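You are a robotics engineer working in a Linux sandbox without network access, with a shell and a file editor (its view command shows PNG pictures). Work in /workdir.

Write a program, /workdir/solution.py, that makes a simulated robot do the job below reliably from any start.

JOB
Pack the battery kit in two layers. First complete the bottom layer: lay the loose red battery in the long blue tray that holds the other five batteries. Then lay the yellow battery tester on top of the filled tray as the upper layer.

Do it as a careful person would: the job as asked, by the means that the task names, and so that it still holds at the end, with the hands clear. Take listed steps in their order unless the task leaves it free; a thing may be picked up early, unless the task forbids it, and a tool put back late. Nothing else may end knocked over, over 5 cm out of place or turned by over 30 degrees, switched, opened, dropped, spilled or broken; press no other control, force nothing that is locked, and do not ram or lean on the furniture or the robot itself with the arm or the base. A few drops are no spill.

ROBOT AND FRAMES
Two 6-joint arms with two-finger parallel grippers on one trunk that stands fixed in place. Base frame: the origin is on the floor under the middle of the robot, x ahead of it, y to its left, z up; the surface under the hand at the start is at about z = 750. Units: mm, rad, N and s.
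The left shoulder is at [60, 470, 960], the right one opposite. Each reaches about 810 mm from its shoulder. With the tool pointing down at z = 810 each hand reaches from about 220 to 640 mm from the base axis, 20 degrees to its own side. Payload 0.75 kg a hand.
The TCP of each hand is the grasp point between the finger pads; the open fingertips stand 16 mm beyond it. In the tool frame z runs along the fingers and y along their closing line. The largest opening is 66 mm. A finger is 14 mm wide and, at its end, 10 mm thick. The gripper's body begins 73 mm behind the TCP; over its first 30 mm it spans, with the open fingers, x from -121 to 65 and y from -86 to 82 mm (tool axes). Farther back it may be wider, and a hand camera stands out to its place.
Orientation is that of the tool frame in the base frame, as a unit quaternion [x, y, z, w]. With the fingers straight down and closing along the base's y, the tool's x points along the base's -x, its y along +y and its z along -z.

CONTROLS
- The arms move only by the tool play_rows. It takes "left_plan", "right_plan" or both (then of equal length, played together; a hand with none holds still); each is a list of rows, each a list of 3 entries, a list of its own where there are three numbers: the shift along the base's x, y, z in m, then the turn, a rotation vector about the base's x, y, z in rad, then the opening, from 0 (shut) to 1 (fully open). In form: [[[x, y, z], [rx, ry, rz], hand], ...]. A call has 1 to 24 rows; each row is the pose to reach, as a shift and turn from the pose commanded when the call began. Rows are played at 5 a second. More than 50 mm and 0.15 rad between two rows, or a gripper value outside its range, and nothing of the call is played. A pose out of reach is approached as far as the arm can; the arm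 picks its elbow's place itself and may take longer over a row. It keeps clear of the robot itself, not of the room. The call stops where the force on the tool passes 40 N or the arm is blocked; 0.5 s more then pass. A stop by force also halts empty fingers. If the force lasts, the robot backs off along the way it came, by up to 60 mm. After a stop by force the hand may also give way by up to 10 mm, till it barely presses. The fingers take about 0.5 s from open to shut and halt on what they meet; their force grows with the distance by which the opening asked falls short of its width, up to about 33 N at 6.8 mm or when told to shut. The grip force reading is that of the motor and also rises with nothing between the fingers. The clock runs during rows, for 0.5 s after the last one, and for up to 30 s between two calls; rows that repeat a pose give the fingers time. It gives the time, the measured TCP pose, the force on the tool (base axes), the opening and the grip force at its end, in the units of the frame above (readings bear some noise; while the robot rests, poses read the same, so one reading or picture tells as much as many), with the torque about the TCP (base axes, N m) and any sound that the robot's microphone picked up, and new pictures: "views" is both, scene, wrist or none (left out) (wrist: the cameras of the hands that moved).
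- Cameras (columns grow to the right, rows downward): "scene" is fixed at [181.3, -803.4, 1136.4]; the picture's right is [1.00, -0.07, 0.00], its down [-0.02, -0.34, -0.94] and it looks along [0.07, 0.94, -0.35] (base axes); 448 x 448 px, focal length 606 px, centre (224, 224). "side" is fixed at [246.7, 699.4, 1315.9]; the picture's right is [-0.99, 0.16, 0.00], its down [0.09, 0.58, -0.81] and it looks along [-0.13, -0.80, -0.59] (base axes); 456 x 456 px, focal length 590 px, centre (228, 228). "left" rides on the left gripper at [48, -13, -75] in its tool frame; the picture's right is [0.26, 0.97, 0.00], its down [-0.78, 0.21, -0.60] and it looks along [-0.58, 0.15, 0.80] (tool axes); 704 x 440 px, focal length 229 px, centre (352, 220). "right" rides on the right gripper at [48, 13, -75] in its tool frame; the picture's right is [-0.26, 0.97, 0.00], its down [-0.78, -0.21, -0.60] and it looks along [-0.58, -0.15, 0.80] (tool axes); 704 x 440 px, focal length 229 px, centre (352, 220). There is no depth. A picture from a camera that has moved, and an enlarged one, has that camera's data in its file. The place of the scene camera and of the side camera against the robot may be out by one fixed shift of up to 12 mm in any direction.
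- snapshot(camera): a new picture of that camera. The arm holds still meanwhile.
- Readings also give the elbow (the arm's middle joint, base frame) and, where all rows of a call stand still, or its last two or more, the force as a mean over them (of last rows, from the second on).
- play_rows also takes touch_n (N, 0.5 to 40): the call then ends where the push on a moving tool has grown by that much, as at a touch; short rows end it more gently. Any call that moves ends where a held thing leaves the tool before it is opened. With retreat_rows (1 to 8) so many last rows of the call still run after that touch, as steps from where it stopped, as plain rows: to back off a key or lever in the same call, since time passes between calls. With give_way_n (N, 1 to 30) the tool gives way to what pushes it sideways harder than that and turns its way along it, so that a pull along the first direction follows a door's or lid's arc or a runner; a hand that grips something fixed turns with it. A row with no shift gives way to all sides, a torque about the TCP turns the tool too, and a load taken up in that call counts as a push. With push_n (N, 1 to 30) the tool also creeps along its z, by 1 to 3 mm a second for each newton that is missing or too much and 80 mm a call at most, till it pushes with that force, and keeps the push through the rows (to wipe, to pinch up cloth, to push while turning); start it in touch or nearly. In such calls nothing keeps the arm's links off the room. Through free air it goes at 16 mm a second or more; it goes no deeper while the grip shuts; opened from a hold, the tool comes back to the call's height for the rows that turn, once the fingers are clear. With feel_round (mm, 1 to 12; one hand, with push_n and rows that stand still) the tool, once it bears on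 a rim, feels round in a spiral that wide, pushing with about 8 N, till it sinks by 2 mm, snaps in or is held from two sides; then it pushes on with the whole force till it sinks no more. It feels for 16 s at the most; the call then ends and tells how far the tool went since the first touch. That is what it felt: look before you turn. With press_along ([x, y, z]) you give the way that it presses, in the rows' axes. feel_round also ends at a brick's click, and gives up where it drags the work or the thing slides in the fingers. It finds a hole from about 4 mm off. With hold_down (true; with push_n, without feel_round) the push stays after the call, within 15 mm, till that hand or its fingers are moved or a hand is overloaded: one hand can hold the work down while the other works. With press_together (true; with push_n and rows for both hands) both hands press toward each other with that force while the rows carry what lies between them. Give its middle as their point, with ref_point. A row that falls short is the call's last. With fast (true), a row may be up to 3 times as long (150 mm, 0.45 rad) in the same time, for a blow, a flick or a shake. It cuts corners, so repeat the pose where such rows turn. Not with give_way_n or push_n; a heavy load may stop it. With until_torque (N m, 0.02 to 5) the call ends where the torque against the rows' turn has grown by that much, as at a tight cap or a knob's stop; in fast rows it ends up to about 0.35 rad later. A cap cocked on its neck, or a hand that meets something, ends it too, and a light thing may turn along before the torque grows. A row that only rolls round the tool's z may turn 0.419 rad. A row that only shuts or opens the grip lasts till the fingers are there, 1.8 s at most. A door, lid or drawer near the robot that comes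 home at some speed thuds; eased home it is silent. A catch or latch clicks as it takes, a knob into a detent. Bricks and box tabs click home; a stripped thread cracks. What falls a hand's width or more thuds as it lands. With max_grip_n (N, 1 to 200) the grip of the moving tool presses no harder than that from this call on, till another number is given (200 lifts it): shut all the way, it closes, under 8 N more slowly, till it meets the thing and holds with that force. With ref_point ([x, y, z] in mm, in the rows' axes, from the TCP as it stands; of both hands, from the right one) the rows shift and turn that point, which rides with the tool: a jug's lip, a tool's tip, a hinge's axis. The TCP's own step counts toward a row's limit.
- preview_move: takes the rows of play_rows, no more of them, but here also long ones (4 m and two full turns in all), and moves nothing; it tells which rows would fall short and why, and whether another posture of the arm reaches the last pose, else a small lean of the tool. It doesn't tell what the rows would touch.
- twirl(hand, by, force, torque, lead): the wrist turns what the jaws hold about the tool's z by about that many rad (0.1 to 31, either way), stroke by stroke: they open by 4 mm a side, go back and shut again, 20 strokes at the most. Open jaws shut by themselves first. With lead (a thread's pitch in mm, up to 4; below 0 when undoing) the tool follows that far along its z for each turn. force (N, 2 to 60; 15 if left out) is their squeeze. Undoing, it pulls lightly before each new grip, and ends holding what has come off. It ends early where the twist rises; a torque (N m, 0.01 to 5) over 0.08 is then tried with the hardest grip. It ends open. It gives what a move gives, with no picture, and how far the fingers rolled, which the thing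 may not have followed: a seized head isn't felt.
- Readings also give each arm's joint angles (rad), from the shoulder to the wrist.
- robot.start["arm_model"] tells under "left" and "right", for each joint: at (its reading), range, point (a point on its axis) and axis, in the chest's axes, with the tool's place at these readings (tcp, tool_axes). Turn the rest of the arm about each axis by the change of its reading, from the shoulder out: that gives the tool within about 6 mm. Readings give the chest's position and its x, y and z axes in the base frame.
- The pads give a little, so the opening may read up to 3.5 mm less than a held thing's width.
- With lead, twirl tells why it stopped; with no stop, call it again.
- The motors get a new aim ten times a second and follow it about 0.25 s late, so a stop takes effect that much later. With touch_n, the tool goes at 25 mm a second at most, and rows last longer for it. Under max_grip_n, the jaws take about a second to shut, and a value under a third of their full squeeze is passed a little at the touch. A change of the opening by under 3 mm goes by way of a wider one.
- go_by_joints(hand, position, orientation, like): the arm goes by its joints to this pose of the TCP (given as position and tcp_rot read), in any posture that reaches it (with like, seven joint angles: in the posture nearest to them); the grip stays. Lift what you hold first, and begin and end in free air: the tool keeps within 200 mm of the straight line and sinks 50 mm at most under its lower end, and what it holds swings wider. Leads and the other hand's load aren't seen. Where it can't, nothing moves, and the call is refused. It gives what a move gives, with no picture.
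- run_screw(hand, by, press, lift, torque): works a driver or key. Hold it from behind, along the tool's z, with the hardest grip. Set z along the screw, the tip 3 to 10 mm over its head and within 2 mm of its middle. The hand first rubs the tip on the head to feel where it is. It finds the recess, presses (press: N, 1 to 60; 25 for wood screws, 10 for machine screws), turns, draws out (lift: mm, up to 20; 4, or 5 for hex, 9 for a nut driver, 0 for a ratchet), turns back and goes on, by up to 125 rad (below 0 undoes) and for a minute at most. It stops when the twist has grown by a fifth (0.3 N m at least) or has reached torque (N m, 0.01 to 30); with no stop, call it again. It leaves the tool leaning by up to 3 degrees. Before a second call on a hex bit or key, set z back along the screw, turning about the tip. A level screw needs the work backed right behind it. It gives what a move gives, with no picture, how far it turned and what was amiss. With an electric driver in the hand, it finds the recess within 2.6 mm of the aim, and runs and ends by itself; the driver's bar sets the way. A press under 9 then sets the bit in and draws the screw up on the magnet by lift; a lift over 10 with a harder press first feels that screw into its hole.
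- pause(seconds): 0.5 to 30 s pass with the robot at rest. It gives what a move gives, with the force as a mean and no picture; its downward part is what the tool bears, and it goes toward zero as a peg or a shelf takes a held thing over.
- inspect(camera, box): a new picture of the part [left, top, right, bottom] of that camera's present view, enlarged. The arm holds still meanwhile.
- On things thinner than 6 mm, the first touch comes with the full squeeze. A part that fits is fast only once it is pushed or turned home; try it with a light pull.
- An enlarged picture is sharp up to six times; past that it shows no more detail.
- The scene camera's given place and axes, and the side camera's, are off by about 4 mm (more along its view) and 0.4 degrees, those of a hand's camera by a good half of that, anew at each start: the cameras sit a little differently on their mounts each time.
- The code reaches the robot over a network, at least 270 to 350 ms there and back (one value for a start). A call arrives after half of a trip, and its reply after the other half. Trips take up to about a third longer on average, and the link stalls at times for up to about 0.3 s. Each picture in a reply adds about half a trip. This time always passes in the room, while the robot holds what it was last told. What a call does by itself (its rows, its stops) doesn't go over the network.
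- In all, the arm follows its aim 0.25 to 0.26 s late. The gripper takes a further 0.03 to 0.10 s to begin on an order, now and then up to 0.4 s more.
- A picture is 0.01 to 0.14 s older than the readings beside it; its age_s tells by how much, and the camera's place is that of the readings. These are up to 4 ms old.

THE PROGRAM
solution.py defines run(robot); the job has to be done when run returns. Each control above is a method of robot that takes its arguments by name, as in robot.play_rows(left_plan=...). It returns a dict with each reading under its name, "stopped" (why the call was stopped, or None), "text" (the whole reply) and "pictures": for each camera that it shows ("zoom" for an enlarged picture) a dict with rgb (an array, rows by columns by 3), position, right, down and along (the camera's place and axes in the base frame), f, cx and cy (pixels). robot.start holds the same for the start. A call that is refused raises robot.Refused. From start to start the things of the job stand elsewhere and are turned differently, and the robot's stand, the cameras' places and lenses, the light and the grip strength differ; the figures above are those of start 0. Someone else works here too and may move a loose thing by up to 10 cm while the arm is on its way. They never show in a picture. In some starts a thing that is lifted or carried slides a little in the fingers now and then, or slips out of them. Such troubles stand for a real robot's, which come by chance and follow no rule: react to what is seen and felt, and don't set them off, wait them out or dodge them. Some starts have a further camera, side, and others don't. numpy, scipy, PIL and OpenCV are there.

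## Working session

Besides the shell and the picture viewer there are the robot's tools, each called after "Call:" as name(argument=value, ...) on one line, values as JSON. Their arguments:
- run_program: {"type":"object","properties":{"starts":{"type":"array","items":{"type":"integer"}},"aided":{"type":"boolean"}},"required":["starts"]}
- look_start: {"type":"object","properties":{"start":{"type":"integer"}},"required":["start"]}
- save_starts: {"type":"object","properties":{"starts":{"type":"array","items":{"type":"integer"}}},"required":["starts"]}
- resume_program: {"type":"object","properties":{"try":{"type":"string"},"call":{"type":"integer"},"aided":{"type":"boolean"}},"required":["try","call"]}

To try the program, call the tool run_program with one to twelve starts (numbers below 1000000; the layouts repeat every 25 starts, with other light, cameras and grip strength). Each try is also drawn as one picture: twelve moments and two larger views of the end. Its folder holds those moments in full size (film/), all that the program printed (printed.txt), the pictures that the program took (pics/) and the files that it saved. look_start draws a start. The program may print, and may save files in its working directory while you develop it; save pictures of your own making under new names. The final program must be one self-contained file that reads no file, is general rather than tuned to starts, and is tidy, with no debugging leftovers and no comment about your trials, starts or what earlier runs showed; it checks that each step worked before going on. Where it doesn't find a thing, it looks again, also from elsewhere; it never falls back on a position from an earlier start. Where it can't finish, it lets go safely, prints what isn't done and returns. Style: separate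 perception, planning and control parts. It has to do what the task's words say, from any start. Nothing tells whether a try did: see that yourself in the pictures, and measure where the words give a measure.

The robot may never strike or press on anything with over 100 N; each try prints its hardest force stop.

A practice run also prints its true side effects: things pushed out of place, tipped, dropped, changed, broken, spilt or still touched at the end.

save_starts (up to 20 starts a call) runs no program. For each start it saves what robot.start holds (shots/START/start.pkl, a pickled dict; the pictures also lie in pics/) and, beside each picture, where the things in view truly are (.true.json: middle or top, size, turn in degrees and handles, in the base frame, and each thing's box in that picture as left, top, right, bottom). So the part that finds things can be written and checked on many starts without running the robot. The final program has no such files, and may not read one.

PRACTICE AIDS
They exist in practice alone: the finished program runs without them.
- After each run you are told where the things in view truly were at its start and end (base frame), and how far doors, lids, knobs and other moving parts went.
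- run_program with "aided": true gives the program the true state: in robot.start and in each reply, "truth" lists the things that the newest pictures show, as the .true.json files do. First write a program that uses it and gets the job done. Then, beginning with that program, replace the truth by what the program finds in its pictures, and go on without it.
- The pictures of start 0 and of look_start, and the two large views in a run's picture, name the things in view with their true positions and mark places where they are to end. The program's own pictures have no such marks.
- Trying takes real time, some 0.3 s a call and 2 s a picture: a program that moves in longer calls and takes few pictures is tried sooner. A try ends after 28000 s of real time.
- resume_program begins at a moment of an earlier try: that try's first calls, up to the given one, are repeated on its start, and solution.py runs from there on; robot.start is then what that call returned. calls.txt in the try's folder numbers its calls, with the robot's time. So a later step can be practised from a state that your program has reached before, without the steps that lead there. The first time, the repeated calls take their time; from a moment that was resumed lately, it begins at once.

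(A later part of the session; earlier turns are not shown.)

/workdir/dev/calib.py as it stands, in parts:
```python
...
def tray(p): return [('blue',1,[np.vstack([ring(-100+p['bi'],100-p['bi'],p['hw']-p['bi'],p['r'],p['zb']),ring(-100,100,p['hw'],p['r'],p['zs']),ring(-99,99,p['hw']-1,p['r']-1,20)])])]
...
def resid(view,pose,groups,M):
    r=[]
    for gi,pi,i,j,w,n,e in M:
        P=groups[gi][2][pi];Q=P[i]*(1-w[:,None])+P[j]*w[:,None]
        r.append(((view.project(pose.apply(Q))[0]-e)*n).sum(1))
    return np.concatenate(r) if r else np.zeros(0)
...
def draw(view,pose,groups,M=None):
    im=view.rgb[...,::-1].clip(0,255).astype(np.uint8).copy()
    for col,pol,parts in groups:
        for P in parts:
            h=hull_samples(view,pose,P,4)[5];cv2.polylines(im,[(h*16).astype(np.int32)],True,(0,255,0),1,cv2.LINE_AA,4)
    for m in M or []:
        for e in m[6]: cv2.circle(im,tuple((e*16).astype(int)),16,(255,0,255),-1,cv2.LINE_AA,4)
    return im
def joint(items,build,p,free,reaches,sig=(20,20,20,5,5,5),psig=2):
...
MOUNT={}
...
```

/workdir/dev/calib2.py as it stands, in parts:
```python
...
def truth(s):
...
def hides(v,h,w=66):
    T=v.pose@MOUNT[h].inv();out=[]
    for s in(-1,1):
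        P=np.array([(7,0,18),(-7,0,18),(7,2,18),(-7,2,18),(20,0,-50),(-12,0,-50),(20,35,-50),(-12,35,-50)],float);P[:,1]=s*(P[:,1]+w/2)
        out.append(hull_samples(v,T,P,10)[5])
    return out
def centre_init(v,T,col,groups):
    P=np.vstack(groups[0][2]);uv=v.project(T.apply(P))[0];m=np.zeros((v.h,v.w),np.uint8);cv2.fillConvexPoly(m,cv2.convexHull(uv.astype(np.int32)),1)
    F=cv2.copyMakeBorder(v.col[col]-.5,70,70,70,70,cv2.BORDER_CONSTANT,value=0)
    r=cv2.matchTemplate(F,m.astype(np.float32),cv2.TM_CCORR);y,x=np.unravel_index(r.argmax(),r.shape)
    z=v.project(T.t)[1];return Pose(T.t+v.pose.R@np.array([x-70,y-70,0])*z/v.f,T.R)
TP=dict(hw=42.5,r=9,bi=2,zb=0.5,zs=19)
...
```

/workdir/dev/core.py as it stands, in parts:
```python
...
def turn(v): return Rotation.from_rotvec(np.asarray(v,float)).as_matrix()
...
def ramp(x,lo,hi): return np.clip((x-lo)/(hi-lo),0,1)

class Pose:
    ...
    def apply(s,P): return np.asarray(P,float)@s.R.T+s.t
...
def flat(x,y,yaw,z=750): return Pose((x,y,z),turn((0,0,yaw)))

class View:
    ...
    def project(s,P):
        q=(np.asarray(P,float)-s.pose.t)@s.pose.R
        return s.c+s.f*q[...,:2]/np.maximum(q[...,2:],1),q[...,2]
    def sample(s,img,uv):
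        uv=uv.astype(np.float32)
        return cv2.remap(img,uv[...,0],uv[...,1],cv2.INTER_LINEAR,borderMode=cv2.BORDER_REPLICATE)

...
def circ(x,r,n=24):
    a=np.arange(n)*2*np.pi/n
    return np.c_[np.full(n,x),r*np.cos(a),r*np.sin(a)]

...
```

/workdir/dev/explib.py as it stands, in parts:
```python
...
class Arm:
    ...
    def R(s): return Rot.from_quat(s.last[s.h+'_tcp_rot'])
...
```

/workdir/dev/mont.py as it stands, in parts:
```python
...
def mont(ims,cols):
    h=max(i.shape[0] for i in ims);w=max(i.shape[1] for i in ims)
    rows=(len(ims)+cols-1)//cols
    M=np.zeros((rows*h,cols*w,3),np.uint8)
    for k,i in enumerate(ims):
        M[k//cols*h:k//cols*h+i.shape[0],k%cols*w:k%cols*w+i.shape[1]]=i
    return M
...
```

View /workdir/pics/a.png

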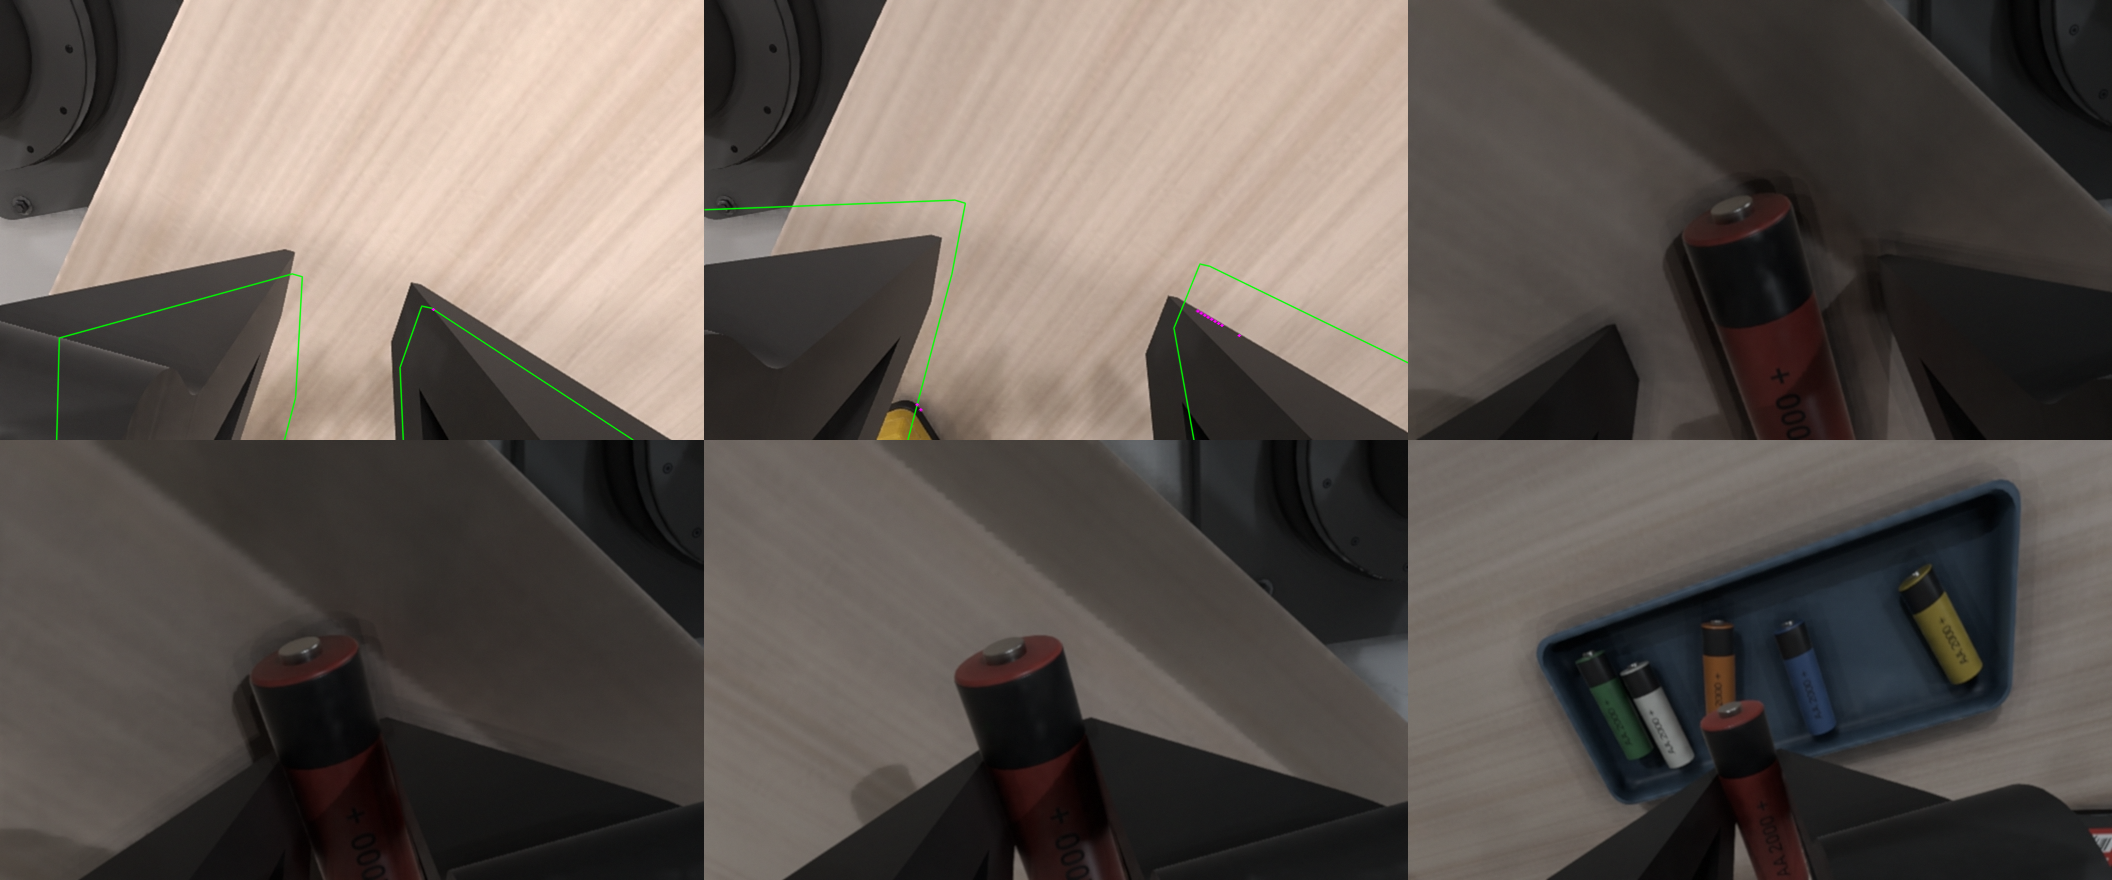

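```bash
cd /workdir/dev; cat > calib4.py <<'E'
from calib2 import *
mounts=pickle.load(open('mounts.pkl','rb'))
def battery(p):
    r=p['r'];b=p['b']
    return [('red',1,[np.vstack([circ(-25.2,r-b),circ(-25.2+b,r),circ(12,r)])]),('red',1,[np.vstack([circ(p['xe'],r-b),circ(p['xe']-b,r)])])]
items=[]
def add(s,pic,tag,w,h='right'):
    v=View(pic);T=truth(s)['battery']
    hide=()
    if h:
        tool=v.pose@MOUNT[h].inv();hide=hides(v,h,w)
        if (s,h) in mounts: v.pose=tool@Pose(-mounts[(s,h)])@MOUNT[h]
    if s in(3,9,12,0,5):
        best=None
        for fl in(0,np.pi):
            T2=centre_init(v,T@Pose((0,0,0),turn((0,0,fl))),'red',battery(BP));e=np.linalg.norm(T2.t-T.t)
            uv=v.project(T2.apply([[18,0,6]]))[0];dk=v.sample(v.rgb,uv[None]).sum()
            if best is None or dk<best[0]: best=(dk,T2)
    items.append(dict(view=v,true=T,pose=best[1],hide=hide,tag=(s,tag),tool=tool if h else None,sig=(20,20,20,3,3,5)))
BP=dict(r=7.1,b=.5,xe=24)
for s in(9,12):
    for tag,h,r,last in pickle.load(open(f'../runs/004_start{s}/log.pkl','rb')):
        if tag in('bat','batf','touch') and last[h+'_grip_width']>30: add(s,r['pictures']['zoom'],tag,last[h+'_grip_width'])
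log=pickle.load(open('../runs/003_start5/log.pkl','rb'))
for k,w in((7,66),(9,40)): add(5,log[k][1]['pictures']['zoom'],'z',w)
for k in(2,4): add(5,log[k][1]['pictures']['zoom'],'fixed',0,None)
p,poses,Ms=joint(items,lambda p,it:battery(p),BP,['r','b','xe'],[20,15,10,8,6,6,5,4,4,3,3])
print({k:round(float(v),2) for k,v in p.items()})
for it,T,M in zip(items,poses,Ms):
    s=''
    if it['tool']: q=it['tool'].inv()@T;s=f"tcp z {it['tool'].t[2]:.1f} in tool {q.t} axis {q.R[:,0]}"
    print(it['tag'],'obj',T.t-it['true'].t,s,round(float(np.median(abs(resid(it['view'],T,battery(p),M)))),2))
ims=[draw(it['view'],T,battery(p),M) for it,T,M in zip(items,poses,Ms)]
cv2.imwrite('../pics/a.png',mont([ims[k][:,100:604] for k in(1,3,11,13,-3)]+[ims[-1]],3))
# scale from the orange battery in the tray
TP.update({'hw': 42.6, 'r': 10.0, 'bi': 0.76, 'zb': 3.21, 'zs': 18.31})
for k,h in((16,'right'),(17,'right'),(25,'left'),(26,'left')):
    v=View(log[k][1]['pictures']['zoom']);T=truth(5)['tray']
    _,(T,),_=joint([dict(view=v,pose=centre_init(v,T,'blue',tray(TP)),hide=hides(v,h))],lambda p,it:tray(p),TP,[],[20,20,10,6,4,3,3])
    r,g,b=np.log(v.rgb+8).transpose(2,0,1);v.col['red']=ramp(r-g,.15,.35)
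    B=T@flat(-26.7,2.8,np.radians(-17+90),11);out=[]
    for fl in(0,np.pi):
        B2=B@Pose((0,0,0),turn((0,0,fl)));bb=lambda q,it:battery(p)[:1]
        _,(F,),(M,)=joint([dict(view=v,pose=B2,sig=(5,5,5,.1,.1,3))],bb,p,[],[10,6,4,3,3]);out.append((T.inv()@F).t)
    print(k,out)
E
time python3 calib4.py
```

```text
{'r': 7.27, 'b': -0.05, 'xe': 26.08}
(9, 'bat') obj [ 11.73   3.52 -18.58] tcp z 901.1 in tool [-11.3   -8.35 162.43] axis [ 1.   -0.02  0.05] 0.21
(9, 'bat') obj [  9.39   6.23 -17.41] tcp z 847.9 in tool [ -8.79  -3.08 108.42] axis [ 1.   -0.03  0.09] 0.24
(9, 'batf') obj [  6.77   7.15 -13.6 ] tcp z 807.7 in tool [-7.78 -0.03 64.38] axis [ 1.   -0.03  0.06] 0.19
(9, 'batf') obj [  6.97   7.24 -13.61] tcp z 806.7 in tool [-7.99 -0.33 63.37] axis [ 1.   -0.03  0.06] 0.19
(9, 'bat') obj [  6.62   9.15 -12.09] tcp z 782.5 in tool [-11.14   1.35  37.77] axis [ 0.98 -0.04  0.19] 0.28
(9, 'bat') obj [  6.71  10.07 -11.56] tcp z 775.7 in tool [-12.67   1.5   30.36] axis [ 0.93 -0.04  0.36] 0.39
(9, 'bat') obj [  7.68  11.86 -11.89] tcp z 769.9 in tool [-14.92   1.8   24.91] axis [ 1.   -0.03  0.04] 0.45
(9, 'bat') obj [ 24.74  33.61 -38.28] tcp z 766.2 in tool [-41.95   0.92  47.77] axis [-1.    0.01 -0.02] 0.51
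(9, 'bat') obj [3.42 8.14 5.88] tcp z 766.1 in tool [-9.06  3.34  3.28] axis [-1.    0.01  0.01] nan
(9, 'touch') obj [3.3  8.21 5.86] tcp z 766.1 in tool [-8.97  3.41  3.3 ] axis [-1.    0.01  0.01] nan
(12, 'bat') obj [ 3.74  1.91 -9.02] tcp z 895.4 in tool [ -4.92  -6.45 147.26] axis [-1.    0.04  0.01] 0.2
(12, 'bat') obj [ 3.13  3.06 -8.04] tcp z 845.4 in tool [-0.53 -0.41 96.44] axis [-1.    0.04  0.03] 0.33
(12, 'batf') obj [ 3.17  4.17 -7.66] tcp z 805.4 in tool [-2.52 -0.01 56.13] axis [-1.    0.04  0.02] 0.12
(12, 'batf') obj [ 2.96  4.21 -7.62] tcp z 804.5 in tool [-3.04 -0.68 55.18] axis [-1.    0.04  0.01] 0.14
(12, 'bat') obj [ 3.46  5.61 -8.02] tcp z 781.8 in tool [-5.26 -0.92 32.88] axis [-1.    0.03  0.03] 0.51
(12, 'bat') obj [ 4.24  6.61 -9.17] tcp z 775.8 in tool [-7.46 -1.19 28.04] axis [-1.    0.03  0.04] 0.38
(12, 'bat') obj [ 15.33  20.71 -68.8 ] tcp z 769.1 in tool [-24.93  -5.6   81.  ] axis [-1.    0.03  0.  ] 0.26
(12, 'bat') obj [ 4.06  6.88 -7.76] tcp z 766.2 in tool [-7.26 -0.44 17.09] axis [-1.    0.02  0.08] 0.55
(12, 'bat') obj [ 4.55  6.83 -8.46] tcp z 765.9 in tool [-7.16  0.27 17.51] axis [-1.    0.04  0.09] 0.54
(12, 'touch') obj [  25.94   33.7  -121.21] tcp z 765.9 in tool [-39.1   -6.28 130.78] axis [-1.    0.03  0.08] 0.27
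(5, 'z') obj [  7.37  -5.97 -11.97] tcp z 805.8 in tool [-7.23 -6.87 60.79] axis [ 0.98 -0.11  0.16] 0.37
(5, 'z') obj [ 30.74 -16.81 -84.94] tcp z 803.6 in tool [-33.65 -11.7  131.7 ] axis [ 1.   -0.08 -0.01] 0.1
(5, 'fixed') obj [ 18.27 -41.64 -16.17]  0.19
(5, 'fixed') obj [  1.03  -1.06 -34.06]  0.14
16 [array([-27.81,   1.92,   6.62]), array([-27.82,   0.49,   9.85])]
17 [array([-27.17,   1.85,   7.81]), array([-27.37,   0.05,   9.94])]
25 [array([-27.08,   3.15,   9.36]), array([-27.24,   2.32,   7.35])]
26 [array([-26.87,   3.18,   9.24]), array([-26.99,   2.47,   7.42])]
numpy/_core/fromnumeric.py:3860: RuntimeWarning: Mean of empty slice.
  return _methods._mean(a, axis=axis, dtype=dtype,
numpy/_core/_methods.py:144: RuntimeWarning: invalid value encountered in scalar divide
  ret = ret.dtype.type(ret / rcount)

real	0m21.396s
user	0m24.784s
sys	0m1.132s
```

View /workdir/pics/a.png

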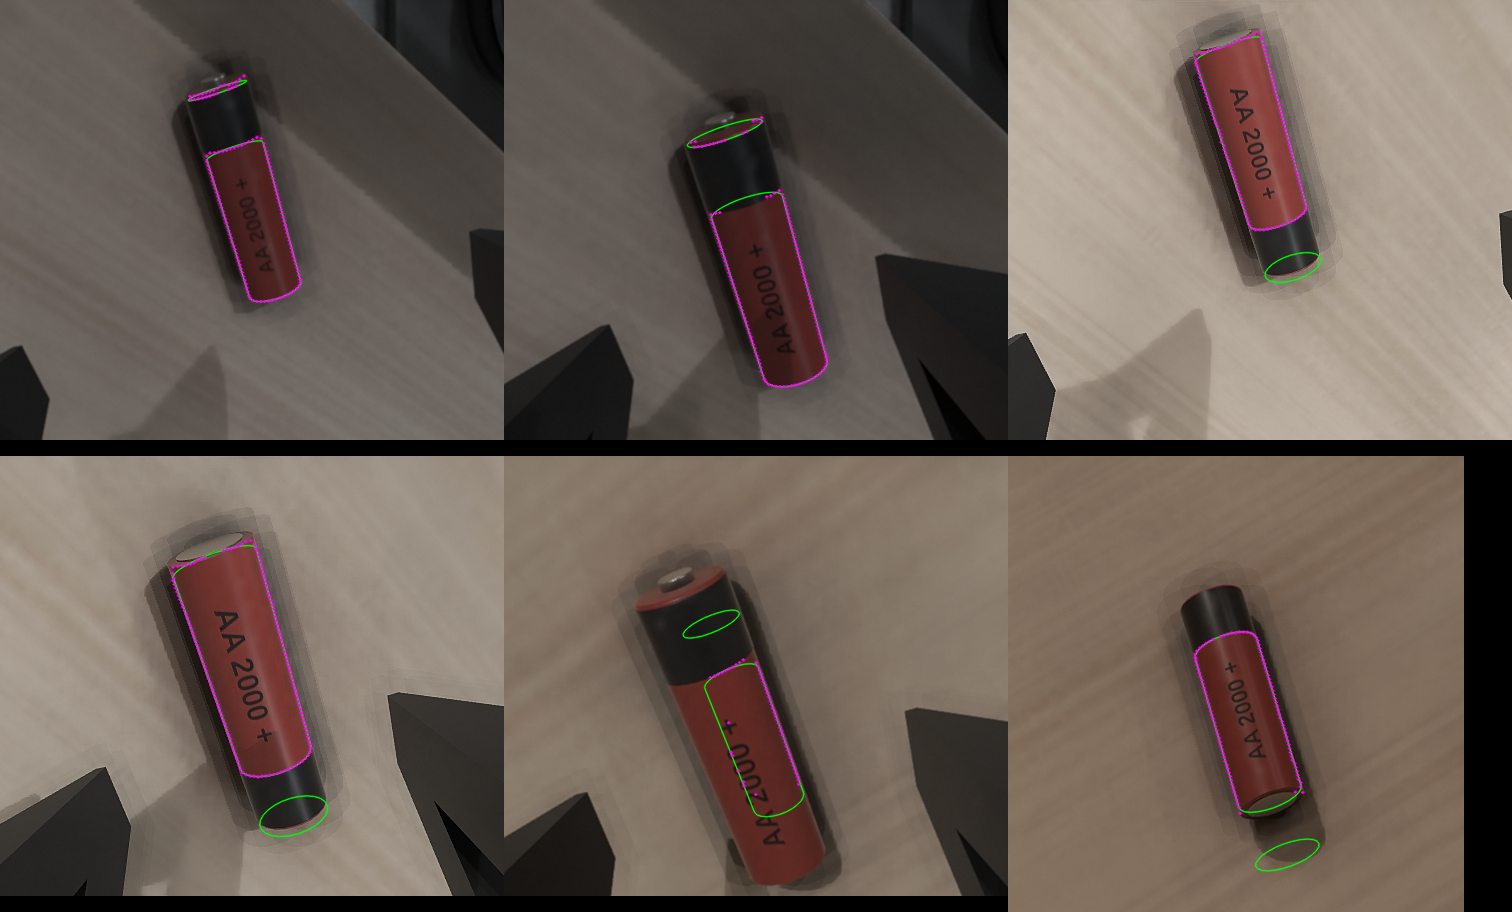

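```bash
cd /workdir; ls; ls dev runs pics; cat dev/core.py
```

```text
dev
pics
runs
shots
solution.py
start0
dev:
calib.py
calib2.py
calib3.py
calib4.py
camerr.py
core.py
explib.py
mont.py
mounts.pkl

pics:
a.png
b.png
m_left_0.png
m_left_1.png
m_left_2.png
m_right_0.png
m_right_1.png
m_right_2.png
m_scene_0.png
m_scene_1.png
m_side_0.png
m_side_1.png
tester.png
tray.png

runs:
002_start0
003_start5
004_start12
004_start3
004_start9
005_start3
import cv2, numpy as np
from scipy.spatial.transform import Rotation

def turn(v): return Rotation.from_rotvec(np.asarray(v,float)).as_matrix()
def rotvec(R): return Rotation.from_matrix(R).as_rotvec()
def ramp(x,lo,hi): return np.clip((x-lo)/(hi-lo),0,1)

class Pose:
    def __init__(s,t=(0,0,0),R=None):
        s.t=np.array(t,float);s.R=np.eye(3) if R is None else np.array(R,float)
    def __matmul__(s,o): return Pose(s.R@o.t+s.t,s.R@o.R)
    def inv(s): return Pose(-s.R.T@s.t,s.R.T)
    def apply(s,P): return np.asarray(P,float)@s.R.T+s.t
    @property
    def yaw(s): return np.arctan2(s.R[1,0],s.R[0,0])
def flat(x,y,yaw,z=750): return Pose((x,y,z),turn((0,0,yaw)))

class View:
    def __init__(s,p):
        s.rgb=np.asarray(p['rgb'],np.float32);s.h,s.w=s.rgb.shape[:2]
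        s.pose=Pose(p['position'],Rotation.from_matrix(np.c_[p['right'],p['down'],p['along']]).as_matrix())
        s.f=p['f'];s.c=np.array([p['cx']-.5,p['cy']-.5])
        sm=cv2.GaussianBlur(s.rgb,(0,0),.6)+8
        r,g,b=np.log(sm).transpose(2,0,1)
        lum=sm.max(2)
        s.col={'red':ramp(r-g,.35,.65)*ramp(g-b,.55,.35),
               'yellow':ramp(g-b,.3,.7)*ramp(r-g,.55,.4),
               'blue':ramp(b-r,0.0,.25),
               'dark':ramp(lum,115,70)}
    def project(s,P):
        q=(np.asarray(P,float)-s.pose.t)@s.pose.R
        return s.c+s.f*q[...,:2]/np.maximum(q[...,2:],1),q[...,2]
    def sample(s,img,uv):
        uv=uv.astype(np.float32)
        return cv2.remap(img,uv[...,0],uv[...,1],cv2.INTER_LINEAR,borderMode=cv2.BORDER_REPLICATE)

def ring(x0,x1,hw,r,z,n=5):
    pts=[]
    for k,(cx,cy) in enumerate(((x1-r,hw-r),(x0+r,hw-r),(x0+r,r-hw),(x1-r,r-hw))):
        a=np.pi/2*(k+np.linspace(0,1,n))
        pts.append(np.c_[cx+r*np.cos(a),cy+r*np.sin(a),np.full(n,z)])
    return np.vstack(pts)
def block(x0,x1,hw,r,z0,z1,b):
    return np.vstack([ring(x0+b,x1-b,hw-b,max(r-b,.05),z0),ring(x0,x1,hw,r,z0+b),ring(x0,x1,hw,r,z1-b),ring(x0+b,x1-b,hw-b,max(r-b,.05),z1)])
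def circ(x,r,n=24):
    a=np.arange(n)*2*np.pi/n
    return np.c_[np.full(n,x),r*np.cos(a),r*np.sin(a)]

def hull_samples(view,pose,P,spacing):
    """indices i,j and weights of samples on the hull outline"""
    uv,z=view.project(pose.apply(P))
    i=cv2.convexHull(uv.astype(np.float32),clockwise=False,returnPoints=False).ravel();j=np.roll(i,-1)
    d=uv[j]-uv[i];L=np.linalg.norm(d,axis=1)+1e-9;cum=np.r_[0,np.cumsum(L)]
    n=int(np.clip(cum[-1]/spacing,16,300));s=(np.arange(n)+.5)*cum[-1]/n
    k=np.searchsorted(cum,s)-1;a=(s-cum[k])/L[k]
    w=a*z[i[k]]/(a*z[i[k]]+(1-a)*z[j[k]])
    nrm=np.c_[d[k,1],-d[k,0]]/L[k,None]
    return i[k],j[k],w,nrm,uv[i[k]]+a[:,None]*d[k],uv[i]
def inside(poly,uv,margin):
    d=np.roll(poly,-1,0)-poly;n=np.c_[d[:,1],-d[:,0]]/(np.linalg.norm(d,axis=1)[:,None]+1e-9)
    return ((uv[:,None]-poly[None])*n[None]).sum(2).max(1)<margin

def find_edges(view,img,uv,nrm,reach,width=3):
    s=np.arange(-reach-width-2,reach+width+2.1,.5);tan=nrm[:,::-1]*[-1,1]
    g=uv[:,None]+s[None,:,None]*nrm[:,None]
    F=sum(view.sample(img,g+k*tan[:,None]) for k in(-1,0,1))/3
    C=sum(view.sample(view.rgb,g+k*tan[:,None]) for k in(-1,0,1))/3
    w=int(2*width);cs=np.cumsum(np.c_[np.zeros(len(F)),F],1)
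    k=np.arange(w+4,len(s)-w-4)
    step=((cs[:,k]-cs[:,k-w])-(cs[:,k+w+1]-cs[:,k+1]))/w
    best=np.argmax(step*(1-.3*(s[k]/reach)**2),1);rows=np.arange(len(F))
    strength=step[rows,best];best=k[best]
    G=np.zeros_like(F);G[:,1:-1]=((C[:,2:]-C[:,:-2])**2).sum(2)
    win=best[:,None]+np.arange(-3,4);Gw=G[rows[:,None],win]+1e-6
    Gw=np.maximum(Gw-.4*Gw.max(1,keepdims=True),0)
    return (Gw*s[win]).sum(1)/Gw.sum(1),strength
```

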